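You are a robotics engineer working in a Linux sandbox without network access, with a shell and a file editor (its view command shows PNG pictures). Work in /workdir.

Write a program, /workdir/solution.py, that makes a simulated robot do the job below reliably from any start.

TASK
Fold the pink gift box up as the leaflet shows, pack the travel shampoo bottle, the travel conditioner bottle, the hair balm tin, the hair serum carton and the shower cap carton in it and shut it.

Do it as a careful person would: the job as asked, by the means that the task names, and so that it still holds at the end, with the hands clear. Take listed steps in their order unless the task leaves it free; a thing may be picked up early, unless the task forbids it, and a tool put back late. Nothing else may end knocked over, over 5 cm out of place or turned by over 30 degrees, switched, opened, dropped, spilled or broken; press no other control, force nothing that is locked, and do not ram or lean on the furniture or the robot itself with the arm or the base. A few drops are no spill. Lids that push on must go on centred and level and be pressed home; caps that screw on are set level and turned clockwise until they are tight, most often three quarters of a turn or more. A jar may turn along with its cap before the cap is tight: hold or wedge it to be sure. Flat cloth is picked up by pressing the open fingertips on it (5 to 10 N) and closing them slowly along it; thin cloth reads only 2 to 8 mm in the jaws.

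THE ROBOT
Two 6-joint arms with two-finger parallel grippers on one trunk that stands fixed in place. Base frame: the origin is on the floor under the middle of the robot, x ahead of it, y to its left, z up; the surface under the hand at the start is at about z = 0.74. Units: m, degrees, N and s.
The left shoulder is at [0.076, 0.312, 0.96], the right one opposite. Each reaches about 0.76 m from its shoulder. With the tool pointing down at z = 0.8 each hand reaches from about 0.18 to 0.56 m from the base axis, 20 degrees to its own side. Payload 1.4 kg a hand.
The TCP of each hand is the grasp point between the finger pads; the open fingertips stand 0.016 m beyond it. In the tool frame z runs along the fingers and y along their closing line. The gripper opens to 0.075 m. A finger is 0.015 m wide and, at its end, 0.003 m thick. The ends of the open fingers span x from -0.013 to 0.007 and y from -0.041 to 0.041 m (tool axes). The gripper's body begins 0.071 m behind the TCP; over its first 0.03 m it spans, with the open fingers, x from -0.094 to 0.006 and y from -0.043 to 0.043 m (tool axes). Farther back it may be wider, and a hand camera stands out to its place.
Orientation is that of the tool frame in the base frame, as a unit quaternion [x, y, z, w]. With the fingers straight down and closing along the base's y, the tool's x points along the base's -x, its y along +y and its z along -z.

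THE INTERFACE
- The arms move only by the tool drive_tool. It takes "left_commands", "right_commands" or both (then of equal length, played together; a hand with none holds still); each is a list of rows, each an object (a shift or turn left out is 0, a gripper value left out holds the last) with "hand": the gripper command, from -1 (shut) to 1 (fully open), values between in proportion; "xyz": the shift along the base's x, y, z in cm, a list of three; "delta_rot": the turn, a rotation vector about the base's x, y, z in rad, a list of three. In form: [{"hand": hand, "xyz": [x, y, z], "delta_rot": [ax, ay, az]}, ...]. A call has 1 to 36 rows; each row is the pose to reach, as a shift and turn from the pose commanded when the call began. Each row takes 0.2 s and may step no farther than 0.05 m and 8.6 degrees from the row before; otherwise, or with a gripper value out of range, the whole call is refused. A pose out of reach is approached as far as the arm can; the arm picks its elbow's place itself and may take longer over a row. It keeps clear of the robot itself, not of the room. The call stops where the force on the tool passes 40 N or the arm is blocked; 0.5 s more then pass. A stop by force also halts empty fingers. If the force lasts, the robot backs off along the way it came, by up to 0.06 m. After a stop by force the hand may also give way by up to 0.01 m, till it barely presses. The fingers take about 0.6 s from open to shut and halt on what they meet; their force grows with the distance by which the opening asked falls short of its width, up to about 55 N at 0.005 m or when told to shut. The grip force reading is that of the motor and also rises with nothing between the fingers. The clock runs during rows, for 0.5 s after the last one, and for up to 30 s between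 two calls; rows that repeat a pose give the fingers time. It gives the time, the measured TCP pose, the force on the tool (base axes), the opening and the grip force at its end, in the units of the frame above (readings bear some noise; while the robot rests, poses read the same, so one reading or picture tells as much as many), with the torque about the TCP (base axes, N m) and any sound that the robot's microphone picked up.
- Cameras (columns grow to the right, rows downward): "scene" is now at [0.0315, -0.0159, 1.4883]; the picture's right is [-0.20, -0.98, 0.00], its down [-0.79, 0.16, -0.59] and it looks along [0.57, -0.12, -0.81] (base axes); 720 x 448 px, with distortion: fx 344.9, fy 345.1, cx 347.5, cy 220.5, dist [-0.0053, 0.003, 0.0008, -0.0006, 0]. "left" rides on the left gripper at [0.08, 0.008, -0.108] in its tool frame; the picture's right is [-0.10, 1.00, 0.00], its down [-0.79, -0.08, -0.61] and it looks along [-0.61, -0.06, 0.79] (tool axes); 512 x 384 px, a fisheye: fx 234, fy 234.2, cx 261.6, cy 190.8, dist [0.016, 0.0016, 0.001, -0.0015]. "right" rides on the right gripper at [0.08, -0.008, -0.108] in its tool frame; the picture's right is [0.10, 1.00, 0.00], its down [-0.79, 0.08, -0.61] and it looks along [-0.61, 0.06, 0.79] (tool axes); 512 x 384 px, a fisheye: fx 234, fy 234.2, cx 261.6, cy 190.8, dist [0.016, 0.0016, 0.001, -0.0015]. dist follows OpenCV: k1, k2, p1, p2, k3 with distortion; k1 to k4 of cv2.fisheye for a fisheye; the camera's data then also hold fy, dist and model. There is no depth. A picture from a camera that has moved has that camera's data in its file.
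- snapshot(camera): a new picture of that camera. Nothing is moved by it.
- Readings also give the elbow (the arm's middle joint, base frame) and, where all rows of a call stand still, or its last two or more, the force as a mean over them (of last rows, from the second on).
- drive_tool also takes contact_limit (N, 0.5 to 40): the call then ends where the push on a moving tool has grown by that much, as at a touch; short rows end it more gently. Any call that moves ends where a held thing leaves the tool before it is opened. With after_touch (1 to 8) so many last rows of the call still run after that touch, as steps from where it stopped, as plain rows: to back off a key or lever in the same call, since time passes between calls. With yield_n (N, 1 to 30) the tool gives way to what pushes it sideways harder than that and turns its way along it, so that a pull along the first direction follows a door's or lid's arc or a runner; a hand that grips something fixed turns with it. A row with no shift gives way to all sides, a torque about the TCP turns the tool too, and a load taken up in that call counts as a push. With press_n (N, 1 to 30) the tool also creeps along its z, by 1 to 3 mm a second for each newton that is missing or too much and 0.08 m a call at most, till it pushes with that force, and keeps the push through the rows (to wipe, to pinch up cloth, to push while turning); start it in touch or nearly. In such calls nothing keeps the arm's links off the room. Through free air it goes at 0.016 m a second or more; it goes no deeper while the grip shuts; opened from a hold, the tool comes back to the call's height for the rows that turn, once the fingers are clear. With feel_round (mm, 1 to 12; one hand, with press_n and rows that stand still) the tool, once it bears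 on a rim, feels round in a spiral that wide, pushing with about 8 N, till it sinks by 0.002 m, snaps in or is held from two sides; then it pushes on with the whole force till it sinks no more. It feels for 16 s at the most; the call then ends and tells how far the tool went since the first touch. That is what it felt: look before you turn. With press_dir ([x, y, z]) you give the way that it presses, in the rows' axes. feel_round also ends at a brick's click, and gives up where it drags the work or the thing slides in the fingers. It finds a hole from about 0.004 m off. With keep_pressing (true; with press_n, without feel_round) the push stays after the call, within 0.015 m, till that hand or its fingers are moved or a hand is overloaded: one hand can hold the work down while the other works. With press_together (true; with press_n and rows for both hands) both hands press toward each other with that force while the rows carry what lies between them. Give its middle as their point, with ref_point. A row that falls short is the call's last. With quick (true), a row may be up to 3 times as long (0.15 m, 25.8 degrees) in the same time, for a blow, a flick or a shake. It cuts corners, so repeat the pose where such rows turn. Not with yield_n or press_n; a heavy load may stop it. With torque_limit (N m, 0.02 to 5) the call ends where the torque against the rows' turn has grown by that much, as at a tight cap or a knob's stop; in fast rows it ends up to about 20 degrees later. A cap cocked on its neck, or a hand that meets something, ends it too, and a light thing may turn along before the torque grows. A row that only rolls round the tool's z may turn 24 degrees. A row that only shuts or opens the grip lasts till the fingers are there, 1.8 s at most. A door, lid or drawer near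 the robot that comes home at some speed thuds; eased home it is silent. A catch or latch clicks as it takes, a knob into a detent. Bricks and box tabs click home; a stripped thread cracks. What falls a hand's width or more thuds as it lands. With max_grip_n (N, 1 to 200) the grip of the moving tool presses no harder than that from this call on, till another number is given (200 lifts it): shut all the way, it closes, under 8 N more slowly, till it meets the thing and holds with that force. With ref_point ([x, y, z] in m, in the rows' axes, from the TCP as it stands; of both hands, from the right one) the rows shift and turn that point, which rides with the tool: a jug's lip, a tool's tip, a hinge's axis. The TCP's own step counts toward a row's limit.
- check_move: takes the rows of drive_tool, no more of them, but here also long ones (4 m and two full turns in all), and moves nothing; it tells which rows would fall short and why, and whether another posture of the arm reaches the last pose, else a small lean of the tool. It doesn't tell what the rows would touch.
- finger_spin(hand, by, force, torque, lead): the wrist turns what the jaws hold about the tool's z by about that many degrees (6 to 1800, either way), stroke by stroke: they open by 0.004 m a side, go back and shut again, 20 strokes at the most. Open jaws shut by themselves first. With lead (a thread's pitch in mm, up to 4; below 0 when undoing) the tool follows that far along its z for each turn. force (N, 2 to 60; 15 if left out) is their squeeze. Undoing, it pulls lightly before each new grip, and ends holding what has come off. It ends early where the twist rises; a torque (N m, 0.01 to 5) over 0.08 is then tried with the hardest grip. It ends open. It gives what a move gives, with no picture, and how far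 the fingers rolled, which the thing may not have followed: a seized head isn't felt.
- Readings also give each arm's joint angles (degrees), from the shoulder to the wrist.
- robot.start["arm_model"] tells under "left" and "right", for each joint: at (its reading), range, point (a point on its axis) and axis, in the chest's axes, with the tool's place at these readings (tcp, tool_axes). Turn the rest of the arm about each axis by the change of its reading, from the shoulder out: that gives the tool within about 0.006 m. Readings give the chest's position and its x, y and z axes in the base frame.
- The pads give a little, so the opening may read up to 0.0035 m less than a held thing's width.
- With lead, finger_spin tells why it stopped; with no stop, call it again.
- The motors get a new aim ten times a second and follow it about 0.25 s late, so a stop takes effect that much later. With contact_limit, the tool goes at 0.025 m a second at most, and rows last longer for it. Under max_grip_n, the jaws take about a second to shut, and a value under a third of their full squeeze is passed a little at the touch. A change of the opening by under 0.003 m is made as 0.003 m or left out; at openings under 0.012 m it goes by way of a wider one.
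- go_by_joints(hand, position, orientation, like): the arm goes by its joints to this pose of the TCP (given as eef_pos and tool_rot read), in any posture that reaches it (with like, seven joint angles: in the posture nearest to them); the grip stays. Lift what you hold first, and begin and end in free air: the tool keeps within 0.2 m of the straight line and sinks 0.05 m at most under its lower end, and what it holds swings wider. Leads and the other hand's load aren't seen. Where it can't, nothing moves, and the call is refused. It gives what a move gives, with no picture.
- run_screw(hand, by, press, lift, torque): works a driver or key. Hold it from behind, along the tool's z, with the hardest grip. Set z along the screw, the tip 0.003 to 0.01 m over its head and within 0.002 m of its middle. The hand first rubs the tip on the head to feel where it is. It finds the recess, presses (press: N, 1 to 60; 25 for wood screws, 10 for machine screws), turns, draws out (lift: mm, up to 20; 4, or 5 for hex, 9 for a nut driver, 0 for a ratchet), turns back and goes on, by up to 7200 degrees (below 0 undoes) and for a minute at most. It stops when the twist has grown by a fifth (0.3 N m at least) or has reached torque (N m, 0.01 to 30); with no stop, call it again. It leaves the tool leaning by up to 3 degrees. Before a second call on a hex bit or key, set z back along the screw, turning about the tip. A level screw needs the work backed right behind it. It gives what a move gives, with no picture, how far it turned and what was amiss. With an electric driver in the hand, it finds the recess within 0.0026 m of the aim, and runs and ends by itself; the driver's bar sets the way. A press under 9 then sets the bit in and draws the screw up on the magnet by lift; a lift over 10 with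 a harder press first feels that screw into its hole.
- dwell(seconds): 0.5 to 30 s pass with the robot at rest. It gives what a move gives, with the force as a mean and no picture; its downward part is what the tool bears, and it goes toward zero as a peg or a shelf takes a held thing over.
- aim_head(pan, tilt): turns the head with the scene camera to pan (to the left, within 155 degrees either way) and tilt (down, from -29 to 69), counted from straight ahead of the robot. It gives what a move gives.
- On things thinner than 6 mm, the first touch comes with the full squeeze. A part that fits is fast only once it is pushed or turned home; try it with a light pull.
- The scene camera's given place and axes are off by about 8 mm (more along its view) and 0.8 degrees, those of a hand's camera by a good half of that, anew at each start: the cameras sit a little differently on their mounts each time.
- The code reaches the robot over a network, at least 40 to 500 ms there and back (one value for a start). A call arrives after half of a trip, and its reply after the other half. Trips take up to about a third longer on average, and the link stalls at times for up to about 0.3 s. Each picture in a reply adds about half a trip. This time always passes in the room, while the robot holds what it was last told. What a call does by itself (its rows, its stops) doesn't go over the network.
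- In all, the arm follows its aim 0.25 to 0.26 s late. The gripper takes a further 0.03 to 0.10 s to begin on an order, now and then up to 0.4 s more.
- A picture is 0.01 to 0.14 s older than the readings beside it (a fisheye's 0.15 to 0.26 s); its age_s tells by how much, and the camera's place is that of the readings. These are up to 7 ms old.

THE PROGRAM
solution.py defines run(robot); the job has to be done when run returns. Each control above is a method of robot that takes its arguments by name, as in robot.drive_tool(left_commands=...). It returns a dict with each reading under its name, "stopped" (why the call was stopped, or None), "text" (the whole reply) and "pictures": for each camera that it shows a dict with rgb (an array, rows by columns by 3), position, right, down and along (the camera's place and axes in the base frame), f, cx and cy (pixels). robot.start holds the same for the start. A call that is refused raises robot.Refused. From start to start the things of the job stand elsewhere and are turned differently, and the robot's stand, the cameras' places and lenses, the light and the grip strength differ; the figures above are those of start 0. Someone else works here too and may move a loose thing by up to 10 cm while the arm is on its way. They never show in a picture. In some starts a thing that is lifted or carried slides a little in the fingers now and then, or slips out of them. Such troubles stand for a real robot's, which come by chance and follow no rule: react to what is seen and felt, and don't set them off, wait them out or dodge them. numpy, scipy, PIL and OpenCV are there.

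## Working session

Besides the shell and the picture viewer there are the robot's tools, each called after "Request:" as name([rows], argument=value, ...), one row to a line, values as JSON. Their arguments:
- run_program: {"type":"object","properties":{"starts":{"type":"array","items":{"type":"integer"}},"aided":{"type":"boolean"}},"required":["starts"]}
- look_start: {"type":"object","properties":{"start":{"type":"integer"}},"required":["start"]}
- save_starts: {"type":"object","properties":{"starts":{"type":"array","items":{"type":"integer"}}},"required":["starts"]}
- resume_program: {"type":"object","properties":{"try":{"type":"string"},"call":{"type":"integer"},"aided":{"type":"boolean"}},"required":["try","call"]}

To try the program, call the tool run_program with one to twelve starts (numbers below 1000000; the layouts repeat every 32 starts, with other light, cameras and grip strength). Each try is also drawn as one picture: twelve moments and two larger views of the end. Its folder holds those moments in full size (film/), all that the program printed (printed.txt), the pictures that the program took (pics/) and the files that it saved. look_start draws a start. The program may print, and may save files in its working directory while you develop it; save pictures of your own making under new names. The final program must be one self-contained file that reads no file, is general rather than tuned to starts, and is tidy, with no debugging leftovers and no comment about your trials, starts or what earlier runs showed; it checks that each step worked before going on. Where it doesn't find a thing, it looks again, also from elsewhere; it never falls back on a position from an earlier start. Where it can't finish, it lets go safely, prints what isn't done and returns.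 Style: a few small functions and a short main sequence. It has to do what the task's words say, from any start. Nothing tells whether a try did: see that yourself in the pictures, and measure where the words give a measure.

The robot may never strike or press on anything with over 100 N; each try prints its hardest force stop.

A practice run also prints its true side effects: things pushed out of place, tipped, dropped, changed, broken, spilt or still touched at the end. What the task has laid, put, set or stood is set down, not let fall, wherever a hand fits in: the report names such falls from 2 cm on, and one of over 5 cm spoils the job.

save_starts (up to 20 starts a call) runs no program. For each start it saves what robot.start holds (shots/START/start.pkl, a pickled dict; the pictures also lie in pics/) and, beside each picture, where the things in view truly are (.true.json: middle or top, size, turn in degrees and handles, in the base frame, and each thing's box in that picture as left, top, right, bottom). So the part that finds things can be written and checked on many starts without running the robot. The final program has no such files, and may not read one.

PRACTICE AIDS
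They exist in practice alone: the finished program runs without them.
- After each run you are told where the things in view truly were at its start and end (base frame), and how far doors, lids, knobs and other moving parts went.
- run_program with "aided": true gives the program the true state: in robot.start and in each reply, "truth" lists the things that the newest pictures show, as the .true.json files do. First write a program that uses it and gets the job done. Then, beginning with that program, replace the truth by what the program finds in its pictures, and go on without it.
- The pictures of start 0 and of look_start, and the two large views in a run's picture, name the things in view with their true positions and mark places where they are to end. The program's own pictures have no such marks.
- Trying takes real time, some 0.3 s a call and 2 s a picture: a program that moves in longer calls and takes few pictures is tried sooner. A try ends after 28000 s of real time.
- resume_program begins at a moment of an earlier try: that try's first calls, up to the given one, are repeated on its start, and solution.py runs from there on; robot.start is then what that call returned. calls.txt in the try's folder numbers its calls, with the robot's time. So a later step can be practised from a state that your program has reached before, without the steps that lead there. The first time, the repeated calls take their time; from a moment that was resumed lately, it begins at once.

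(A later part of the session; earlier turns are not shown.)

```bash
cd /workdir; ls; cat tmp/x.py; wc -l src/*; tail -5 solution.py
```

```text
__pycache__
body_exp.py
boxm.py
caldata.py
cam.py
dev.py
drymod.py
kin.py
lg
log.txt
mk
mock.py
mock_more.py
mot.py
old
opt.py
pics
runs
sheet.py
shots
show
sm
solution.py
src
start0
tab.py
tmp
def raise_back_wall(rig):
    def at_edge(back, lid, *forces):
        return behind_lid(back, lid, -35, *forces, up=.035, along=LID + FLAP)
    take(rig, 'front', FLAT_PLACE)
    rig.move(left=[holding(rig), holding(rig, pitch=-12, up=.002)],
             right=[at(V(0, -.3, .1), down(180, 0, -30), 0), at(V(-.02, -.36, .1), down(180, 0, -35)),
                    at(V(-.02, -.36, .012))])
    rig.move(step=.012, right=[at_edge(7, 4, 0, 1.5), at_edge(7, 4, 0, 2.5)])
    rig.move(left=[holding(rig), holding(rig, (0, -1, -12))], right=[at_edge(7, 4, .5, 2.5)])
    rig.move(step=.025, right=[at_edge(25, 15, .7, 2)])
    rig.move(step=.025, right=[behind_lid(40, 20, -45, .7, along=.13)])
    for b,l,a in ((55,16,.135),(72,20,.141),(84,20,.145),(90,25,.15)):
        rig.move(step=.025, right=[behind_lid(b, l, -40, 1, along=a)])
        rig.view('right')
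    return True
STEPS[11]=(STEPS[11][0],raise_back_wall)
  224 src/a_model.py
  249 src/b_see.py
  330 src/c_rig.py
  184 src/d_items.py
  146 src/e_hold.py
  394 src/f_fold.py
  109 src/g_shut.py
   68 src/h_main.py
 1704 total
_run=run
def run(robot):
    try: _run(robot)
    except Exception as e: print(repr(e),[f.lineno for f in traceback.extract_tb(e.__traceback__)]); log('CRASH',traceback.format_exc())
    log(f"== end robot {D['rig'].reply['time']:.0f}s real {_time.time()-D['t0']:.0f}s from {_time.strftime('%X',_time.gmtime(D['t0']))}")
```

```bash
cd /workdir; cat src/a_model.py src/b_see.py
```

```text
"""Fold the pink gift box, pack the five toiletries in it and shut it.

Lengths are in m, angles in degrees, forces in N. The box's frame has its origin on the table under the
middle of the box's floor, +y toward the front wall and +x toward the side that is far from the robot.
"""
import itertools
import re
from collections import namedtuple
from functools import partial

import cv2
import numpy as np
from scipy.ndimage import gaussian_filter1d, map_coordinates
from scipy.optimize import least_squares
from scipy.spatial.transform import Rotation

TABLE = .74


class Stuck(Exception):
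    """A step could not be done."""


# ---------------------------------------------------------------- geometry

def V(*values):
    return np.array(values, float)


X, Y, Z = np.eye(3)
NONE = np.zeros(3)
norm = np.linalg.norm


def sin(a):
    return np.sin(np.radians(a))


def cos(a):
    return np.cos(np.radians(a))


def heading(d):
    return np.degrees(np.arctan2(d[1], d[0]))


def wrap(a, period=360):
    return (a + period / 2) % period - period / 2


def turn(rotvec):
    return cv2.Rodrigues(np.radians(rotvec))[0]


def Rx(a):
    return turn(X * a)


def Ry(a):
    return turn(Y * a)


def Rz(a):
    return turn(Z * a)


def rotvec(R):
    return Rotation.from_matrix(R).as_rotvec(degrees=True)


def down(azimuth, lean_x=0, lean_y=0):
    """Tool axes: fingers down, the camera's side toward the azimuth, the top leaning toward +x and +y."""
    return Rx(-lean_y) @ Ry(lean_x) @ Rz(azimuth) @ Rx(180)


# ---------------------------------------------------------------- the arms

SIDE = {'left': 1, 'right': -1}
OTHER = {'left': 'right', 'right': 'left'}
LIMITS = V((-148, 173), (-88, 118), (14, 175), (-88, 88), (2, 178), (-118, 118))
STIFFNESS = V(80, 80, 80, 10, 10, 10)           # of the joints, N m / rad
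TIP = V(0, 0, .016)                             # the fingertips' middle, from the TCP
REACH = V(.044, 0, .1822)                       # the same point, from the last joint
OPEN = .075


def foot(side):
    return V(.06, .3 * side, .96)


def forward(side, q):
    """Fingertip, tool axes, and a point and the axis of each joint of an ideal arm."""
    H = Rz(-side * q[0])
    shoulder = foot(side) + .02 * H[:, 0]
    elbow = shoulder + .264 * H @ Ry(q[1])[:, 2]
    wrist = elbow + .2523 * H @ Ry(q[1] + q[2] - 13.76)[:, 2]
    C = H @ Ry(q[1] + q[2] + q[3])
    hand = wrist + .074 * C[:, 2]
    R = C @ Rx(-side * (q[4] - 90)) @ Rz(-side * q[5])
    axes = V(-side * Z, H[:, 1], H[:, 1], H[:, 1], -side * C[:, 0], -side * R[:, 2])
    return hand + R @ REACH, R, V(foot(side), shoulder, elbow, wrist, hand, hand), axes


def inverse(side, tip, R, least_bend=0):
    """Joint angles of an ideal arm; out of reach, it points toward the pose."""
    d = tip - R @ REACH - foot(side)
    M = Rz(-heading(d)) @ R
    pitch = heading((M[2, 2], M[0, 2])) % 360
    out, up = norm(d[:2]) - .02 - .074 * sin(pitch), d[2] - .074 * cos(pitch)
    bend = np.degrees(np.arccos(np.clip((out ** 2 + up ** 2 - .13335) / .13321, -1, cos(least_bend))))
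    lift = heading((up, out)) - heading((.264 + .2523 * cos(bend), .2523 * sin(bend)))
    return V(-side * heading(d), lift, bend + 13.76, pitch - lift - bend - 13.76,
             90 + side * np.degrees(np.arcsin(np.clip(M[1, 2], -1, 1))), -side * heading((M[1, 1], M[1, 0])))


def slack(side, q, errors):
    """How far the joints stand from their readings: fixed offsets, and sag under the arm's weight."""
    _, R, points, axes = forward(side, q)
    masses = V(points[2], points[3], points[4] + .08 * R[:, 2])
    weights = V((17, 21, 10), (0, 21, 10), (0, 0, 10), (0, 0, 7))
    load = [np.cross(w @ (masses - p), -Z) @ a for w, p, a in zip(weights, points[1:5], axes[1:5])]
    return errors[:6] + np.r_[0, errors[12:16] * (load - V(9, 4.7, 0, 0)), 0]


def true_pose(side, q, errors):
    """Fingertip and tool axes at these readings, given the joints' slack and the arm's skewed mounting."""
    tip, R = forward(side, q + slack(side, q, errors))[:2]
    Q = turn(errors[6:9])
    return foot(side) + Q @ (tip - foot(side)) + errors[9:12] / 1000, Q @ R


def joints_for(side, tip, R, errors, wrench=np.zeros(6)):
    """The joint angles to ask for so that the soft arm rests at this pose while it exerts the wrench."""
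    Q = turn(errors[6:9]).T
    q = inverse(side, foot(side) + Q @ (tip - foot(side) - errors[9:12] / 1000), Q @ R, 13)
    points, axes = forward(side, q)[2:]
    torque = ((np.cross(tip - points, wrench[:3]) + wrench[3:]) * axes).sum(1)
    return q - slack(side, q - errors[:6], errors) + np.degrees(torque / STIFFNESS)


# ---------------------------------------------------------------- the things

HALF = .0014                                    # half the card's thickness
SIDE_X, SIDE_HIGH, EAR_Y = .0915, .0495, .0833  # creases of the blank
FRONT_Y, BACK_Y, WING_X = .0867, -.0866, .0873
WALL, LID, FLAP = .049, .1629, .0395            # lengths of panels
NAME = {-1: 'near', 1: 'far'}


def rectangle(x0, x1, y0, y1):
    return [(x0, y0), (x1, y0), (x1, y1), (x0, y1)]


def rim(corners, step=.006):
    """Points round a polygon."""
    corners = V(*corners)
    return np.concatenate([np.linspace(a, b, int(norm(b - a) / step) + 1, endpoint=False)
                           for a, b in zip(corners, np.roll(corners, -1, 0))])


def blank():
    """Each panel of the flat blank: its parent, a point of its crease, the way it extends, and its rim."""
    panels = {
        'floor': (None, NONE, Y, rectangle(-SIDE_X, SIDE_X, BACK_Y, FRONT_Y)),
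        'front': ('floor', FRONT_Y * Y, Y, rectangle(-SIDE_X, SIDE_X, FRONT_Y, .1357)),
        'top': ('front', .1357 * Y, Y, rectangle(-.088, .088, .1357, .1425)),
        'inner': ('top', .1425 * Y, Y, [(-.087, .1425), (.087, .1425), (.087, .189), (.07, .191), (.035, .191),
                                        (.03, .189), (-.03, .189), (-.035, .191), (-.07, .191), (-.087, .189)]),
        'back': ('floor', BACK_Y * Y, -Y, rectangle(-SIDE_X, SIDE_X, -.1356, BACK_Y)),
        'lid': ('back', -.1356 * Y, -Y, rectangle(-WING_X, WING_X, -.2985, -.1356)),
        'flap': ('lid', -.2985 * Y, -Y, [(.081, -.2985), (.07, -.338), (-.07, -.338), (-.081, -.2985)])}
    for s, n in NAME.items():
        for name, parent, at, way, corners in (
                ('side', 'floor', s * SIDE_X * X, s * X, rectangle(SIDE_X, .141, -EAR_Y, EAR_Y)),
                ('front ear', n + ' side', EAR_Y * Y, Y,
                 [(.0945, EAR_Y), (.139, EAR_Y), (.139, .125), (.13, .142), (.0945, .142)]),
                ('back ear', n + ' side', -EAR_Y * Y, -Y,
                 [(.0945, -EAR_Y), (.139, -EAR_Y), (.139, -.121), (.128, -.138), (.0945, -.138)]),
                ('wing', 'lid', s * WING_X * X, s * X,
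                 [(WING_X, -.141), (.105, -.15), (.119, -.166), (.128, -.186), (.128, -.274), (WING_X, -.287)])):
            panels[f'{n} {name}'] = parent, at, way, [(s * x, y) for x, y in corners]
    return {name: (*p[:3], rim([(x, y, 0) for x, y in p[3]])) for name, p in panels.items()}


PANELS = blank()


def box_shape(pose, folds):
    """The box as slabs, each a rim and half its thickness; pose is x, y and yaw on the table."""
    frames = {None: (Rz(pose[2]), V(*pose[:2], TABLE + HALF))}
    for name, (parent, at, way, _) in PANELS.items():
        R, p = frames[parent]
        Q = turn(V(way[1], -way[0], 0) * folds.get(name, 0))
        frames[name] = R @ Q, p + R @ (at - Q @ at)
    return [(PANELS[n][3] @ frames[n][0].T + frames[n][1], HALF * frames[n][0][:, 2]) for n in PANELS]


def centred(length, width):
    return rectangle(-length / 2, length / 2, -width / 2, width / 2)


Item = namedtuple('Item', 'colour paint length width body labels place')
BOTTLE = (.09, .036, rectangle(-.045, .028, -.018, .018),
          [rectangle(-.036, .02, -.012, .012), rectangle(.03, .045, -.012, .012)])
TOP = TABLE + .02                               # of the items
ITEMS = {   # paint: colour in percent of the table's; place: where it goes in the box, lying along x
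    'travel shampoo bottle': Item('purple', (70, 55, 105), *BOTTLE, (.031, -.051)),
    'travel conditioner bottle': Item('orange', (115, 88, 58), *BOTTLE, (.031, -.004)),
    'hair serum carton': Item('green', (45, 70, 55), .078, .026, centred(.078, .026), [centred(.068, .019)],
                              (.035, .044)),
    'shower cap carton': Item('blue', (60, 80, 115), .06, .042, centred(.06, .042), [centred(.05, .036)],
                              (-.046, .042)),
    'hair balm tin': Item('white', (98, 104, 116), .051, .051,
                          [(.0255 * cos(a), .0255 * sin(a)) for a in range(0, 360, 10)], [centred(.038, .032)],
                          (-.05, -.03))}


def finger_shape():
    """The open fingers as their camera sees them, in tool axes from the fingertips."""
    high = np.arange(0, .041, .002)
    thick = np.interp(high, (0, .01, .02, .03, .04), (.0031, .005, .0066, .0091, .0137))
    outer = np.c_[.006 + 0 * high, OPEN / 2 + thick, -high]
    inner = np.c_[-.0063 - .867 * high, OPEN / 2 + .0377 * high, -high]
    return [(np.r_[outer[::-1], [(.006, OPEN / 2 + .001, .0003)], inner] * (1, s, 1), NONE) for s in (1, -1)]


# ---------------------------------------------------------------- seeing

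HUES = {'pink': (-35, 33), 'purple': (42, 85), 'blue': (115, 160), 'green': (195, 250), 'orange': (275, 322)}


class View:
    """A picture with its camera's pose, sorted into kinds of pixels by their colour beside the table's."""

    def __init__(self, picture, pose=None):
        self.lens = picture
        self.place, self.axes = pose or camera_pose(picture)
        rgb = cv2.GaussianBlur(picture['rgb'].astype(np.float32), (0, 0), .6) + 4
        rgb /= self.table_colour(rgb)
        self.light = rgb.mean(2)
        red, blue = np.log(rgb[..., 0] / rgb[..., 1]), np.log(rgb[..., 2] / rgb[..., 1])
        hue, strength = heading((red + .06, blue - .14)), np.hypot(red + .06, blue - .14)
        self.kind = {name: ((hue - a) % 360 < b - a) & (strength > (.16 if name == 'pink' else .28))
                     & (self.light > .15) for name, (a, b) in HUES.items()}
        plain = np.hypot(red, blue) < .085
        self.kind.update(table=plain & (self.light > .42), dark=self.light < .52, bright=self.light > .52,
                         white=(strength < .085) & ~plain & (self.light > .85))
        glare = picture['rgb'][..., 0] > 248
        self.kind['pink'] |= glare & (blue > .15) & (red > -.05)
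        self.kind['table'] |= glare & (abs(blue) < .08)
        self.rgb = rgb
        self.pinkness = rgb[..., 0] + rgb[..., 2] - 2 * rgb[..., 1]

    def table_colour(self, rgb):
        seen = self.from_above(rgb, grid((.24, .6), (-.45, .3), .006), TABLE).reshape(-1, 3) + 1e-6
        red, blue = np.log(seen[:, 0] / seen[:, 1]), np.log(seen[:, 2] / seen[:, 1])
        lit = seen.mean(1) > max(80, .55 * np.percentile(seen.mean(1), 90))
        beige = lit & (red - blue > .13) & (abs(red - .05) < .15) & (blue < -.05)
        return np.median(seen[beige], 0) if beige.sum() > 30 else V(185, 172, 150)

    def pixels(self, points):
        x, y, z = ((points - self.place) @ self.axes).T
        k = self.lens['dist']
        if self.lens['model'] == 'fisheye':
            r = np.hypot(x, y) + 1e-12
            t = np.arctan2(r, z)
            u = np.stack([x, y]) * np.minimum(t, 1.6) * np.polyval([*k[::-1], 1], np.minimum(t, 1.2) ** 2) / r
        else:
            x, y = np.stack([x, y]) / np.maximum(z, .05)
            r2 = x * x + y * y
            u = np.stack([x, y]) * (1 + k[0] * r2 + k[1] * r2 ** 2 + 2 * k[2] * y + 2 * k[3] * x)
            u += np.stack([k[3] * r2, k[2] * r2])
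        return u.T * (self.lens['f'], self.lens['fy']) + (self.lens['cx'], self.lens['cy'])

    def from_above(self, image, places, height):
        """The image as it falls on a level grid of places."""
        points = np.dstack([places, np.full(places.shape[:2], height)])
        u = self.pixels(points.reshape(-1, 3)).reshape(places.shape).astype(np.float32)
        return cv2.remap(image.astype(np.float32), u, None, cv2.INTER_LINEAR)

    def cover(self, shape):
        """The pixels that the shape covers."""
        mask = np.zeros(self.light.shape, np.uint8)
        for points, half in shape:
            for level in (-1, 0, 1):
                cv2.fillPoly(mask, [np.int32(self.pixels(points + level * half) * 16)], 1, shift=4)
        return mask

    def match(self, shape):
        """Pink less table among the pixels that the shape covers."""
        inside = self.cover(shape) > 0
        return int(self.kind['pink'][inside].sum()) - int(self.kind['table'][inside].sum())


def camera_pose(picture):
    return V(*picture['position']), V(picture['right'], picture['down'], picture['along']).T


def grid(xs, ys, step):
    return np.dstack(np.meshgrid(np.arange(*xs, step), np.arange(*ys, step), indexing='ij'))


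def sample(image, u, order=0):
    return map_coordinates(image, [u[..., 1], u[..., 0]], order=order)


def outline(view, shape):
    """For each rim point: its face on the shape's outline, its pixel, the way out, and if it is exposed."""
    parts = []
    for points, half in shape:
        u = view.pixels(points)
        along = np.roll(u, -1, 0) - np.roll(u, 1, 0)
        out = np.c_[along[:, 1], -along[:, 0]] / (norm(along, axis=1)[:, None] + 1e-9)
        out *= np.sign((out * norm(along, axis=1)[:, None] * u).sum())
        face = np.sign(((view.pixels(points + half) - u) * out).sum(1))
        parts.append((face, view.pixels(points + face[:, None] * half), out))
    faces, u, out = zip(*parts)
    u, out = np.concatenate(u), np.concatenate(out)
    return faces, u, out, sample(view.cover(shape), u + 2.5 * out) == 0


def find_edges(u, out, reach, signal, inside, outside):
    """How far out from each pixel the signal drops between the two kinds of pixels; nan where it doesn't."""
    steps = np.arange(-reach - 3, reach + 3.01, .25)
    lines = u[:, None] + steps[:, None] * out[:, None]
    drop = -gaussian_filter1d(sample(signal, lines, 1), 3.5, 1, order=1)[:, 12:-12] * 4
    best = (drop * sample(inside, lines[:, :-24]) * sample(outside, lines[:, 24:])).argmax(1)
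    around = np.take_along_axis(drop, np.clip(best[:, None] + (-1, 0, 1), 0, drop.shape[1] - 1), 1)
    peak = (around[:, 1] > np.maximum(around[:, 0], around[:, 2])) & (around[:, 1] > .025)
    return np.where(peak, steps[12:-12][best], np.nan)


Fit = namedtuple('Fit', 'values information count')


def fit_outline(view, cues, shape_of, guess, spread, reaches):
    """The values, near the guess, at which the outline of shape_of(values) lies on the picture's edges."""
    spread, values = V(*spread), V(*guess)
    for reach in reaches:
        faces, u, out, exposed = outline(view, shape_of(values))
        gap = np.full(len(u), np.nan)
        gap[exposed] = find_edges(u[exposed], out[exposed], reach, *cues)
        found = np.isfinite(gap)
        moved = [np.concatenate([p + f[:, None] * h for f, (p, h) in zip(faces, shape_of(values + d))])
                 for d in np.diag(spread / 100)]
        J = 100 * V(*[((view.pixels(points) - u) * out).sum(1)[found] for points in moved]).T
        step, gap = 0 * values, gap[found]
        for scale in np.geomspace(reach, max(reach / 6, .6), 5):
            weighted = J.T / (1 + ((gap - J @ step) / scale) ** 2) ** 2 / max(1, scale) ** 2
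            step = np.linalg.solve(weighted @ J + np.eye(len(step)), weighted @ gap - (values - guess) / spread)
        values = values + step * spread
    return Fit(values, weighted @ J / np.outer(spread, spread), (abs(gap - J @ step) < 1).sum())


def box_cues(view):
    return view.pinkness, view.kind['pink'], view.kind['table']


def refit_camera(view, cues, shape, spread, reaches):
    """Correct the view's pose by a shape whose place is known. The fit's values are a shift and a turn."""
    place = view.place

    def seen(v):
        return [((points - place - v[:3]) @ turn(v[3:]) + place, half) for points, half in shape]

    fit = fit_outline(view, cues, seen, np.zeros(6), np.repeat(spread, 3), reaches)
    view.place, view.axes = place + fit.values[:3], turn(fit.values[3:]) @ view.axes
    return fit


def paint(layers, places):
    """A template on a grid of places from (outline, colour) layers, on a ground of the first colour."""
    step = places[1, 0, 0] - places[0, 0, 0]
    image = np.zeros((*places.shape[:2], len(layers[0][1])), np.uint8) + np.uint8(layers[0][1])
    for corners, colour in layers[1:]:
        corners = (V(*corners)[:, :2] - places[0, 0])[:, ::-1] / step
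        cv2.fillPoly(image, [np.int32(corners * 16)], colour, shift=4)
    return np.float32(image)


def best_match(view, image, height, centre, reach, step, template_of, yaws, method):
    """Score, x, y and yaw of the level template that suits the image best, within reach of the centre."""
    found = []
    for yaw in yaws:
        Q = Rz(yaw)[:2, :2]
        template, own = template_of(Q)
        places = grid(*[(own[0, 0, i] - reach, own[-1, -1, i] + reach) for i in (0, 1)], step)
        score = cv2.matchTemplate(view.from_above(image, places @ Q.T + centre, height), template, method)
        at = np.unravel_index(score.argmax(), score.shape)
        found.append((score[at], *(centre + Q @ (places[at] - own[0, 0])), yaw))
    return max(found)


def search_box(view, folds, near, yaws):
    """Score and rough pose of the box, folded so far, within 0.3 m of a pose."""
    own = grid((-.17, .17), (-.37, .21), .008)
    eye = Rz(-near[2]) @ (view.place - (*near[:2], 0))
    shadows = [eye + (points - eye) * (eye[2] - TABLE) / (eye[2] - points[:, 2:])
               for points, _ in box_shape(NONE, folds)]
    template = paint([(None, (0,))] + [(points, (1,)) for points in shadows], own)
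    score, *pose = best_match(view, view.kind['pink'] * 1. - view.kind['table'], TABLE, near[:2], .3, .008,
                              lambda Q: (template, own), near[2] + yaws, cv2.TM_CCORR)
    return score, V(*pose)


def find_blank(view):
    """The flat blank's pose, or None."""
    score, pose = search_box(view, {}, V(.45, -.15, 0), np.arange(-180, 180, 4))
    fit = fit_outline(view, box_cues(view), lambda v: box_shape(v, {}), pose, (.02, .02, 5), (10, 5, 3, 3))
    return fit.values if score > 450 and fit.count > 30 else None


def measure_box(view, pose, folds, names):
    """The pose of the partly folded box and the angles of the named panels, starting from what is believed."""
    def shape(v):
        return box_shape(v[:3], {**folds, **dict(zip(names, v[3:]))})

    def merit(v):
        return view.match(shape(v)) - abs(v - believed) @ np.r_[600, 600, 1, [.3] * len(names)]

    def refined(v):
        for i in range(3, len(v)):
            v = max([v] + [np.r_[v[:i], angle, v[i + 1:]] for angle in range(0, 130, 12)], key=merit)
        return fit_outline(view, box_cues(view), shape, v, (.01, .01, 3) + (8,) * len(names), (6, 4, 2, 2)).values

    believed = np.r_[pose, [folds.get(name, 0) for name in names]]
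    elsewhere = np.r_[search_box(view, folds, pose, np.arange(-40, 41, 4))[1], believed[3:]]
    best = max(refined(believed), refined(elsewhere), key=merit)
    return best[:3], dict(zip(names, best[3:]))


def likely_spots(view, item, places, top):
    """Up to three places with much of an item's colour."""
    def blurred(kind, size):
        return cv2.GaussianBlur(view.from_above(view.kind[kind], places, top), (0, 0), size / .003)

    score = blurred(item.colour, .013) - .015
    if item.colour == 'white':
        score += blurred('table', .035) + blurred('pink', .035) - blurred('white', .035) - .6
        score -= 8 * sum(blurred(colour, .012) for colour in HUES if colour != 'pink')
    peaks = (score > 0) & (score == cv2.dilate(score, np.ones((25, 25))))
    return places[peaks][np.argsort(-score[peaks])[:3]]


def match_item(view, item, spot, top):
    """Score, x, y and yaw of an item near this spot, its top at this height."""
    own = grid(*[(-size / 2 - .009, size / 2 + .01) for size in (item.length, item.width)], .0015)
    sides = (view.place[:2] - spot) / (view.place[2] - top + .02) * (.008 if item.colour == 'white' else .02)
    contrast = V((2, -2, 0), (0, -2, 2), (1 / 3, 1 / 3, 1 / 3)).T

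    def template(Q):
        layers = [(V(*item.body) + k * sides @ Q, tuple(.7 * V(*item.paint))) for k in (1, .5)]
        layers += [(item.body, item.paint)] + [(corners, (120, 127, 143)) for corners in item.labels]
        return np.float32(cv2.GaussianBlur(paint([(None, (82, 82, 82))] + layers, own), (0, 0), 1) @ contrast), own

    image, best = np.float32(view.rgb @ contrast), (0, *spot, 0)
    for reach, turns in ((.04, np.arange(0, 360, 12)), (.008, np.arange(-10, 11, 2))):
        best = best_match(view, image, top, V(*best[1:3]), reach, .0015, template, best[3] + turns,
                          cv2.TM_CCOEFF_NORMED)
    return best


def find_items(view, centre=(.45, .1), reach=.4, top=TOP):
    """The x, y and yaw of each item that is seen within reach of the centre."""
    places = centre + grid((-reach, reach), (-reach, reach), .003)
    matches = [(match_item(view, item, spot, top), name) for name, item in ITEMS.items()
               for spot in likely_spots(view, item, places, top)]
    found = {}
    for (score, *pose), name in sorted(matches, reverse=True):
        if (score > (.76 if ITEMS[name].colour == 'white' else .62) and name not in found
                and all(norm(other[:2] - pose[:2]) > .03 for other in found.values())):
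            found[name] = V(*pose)
    return found
```

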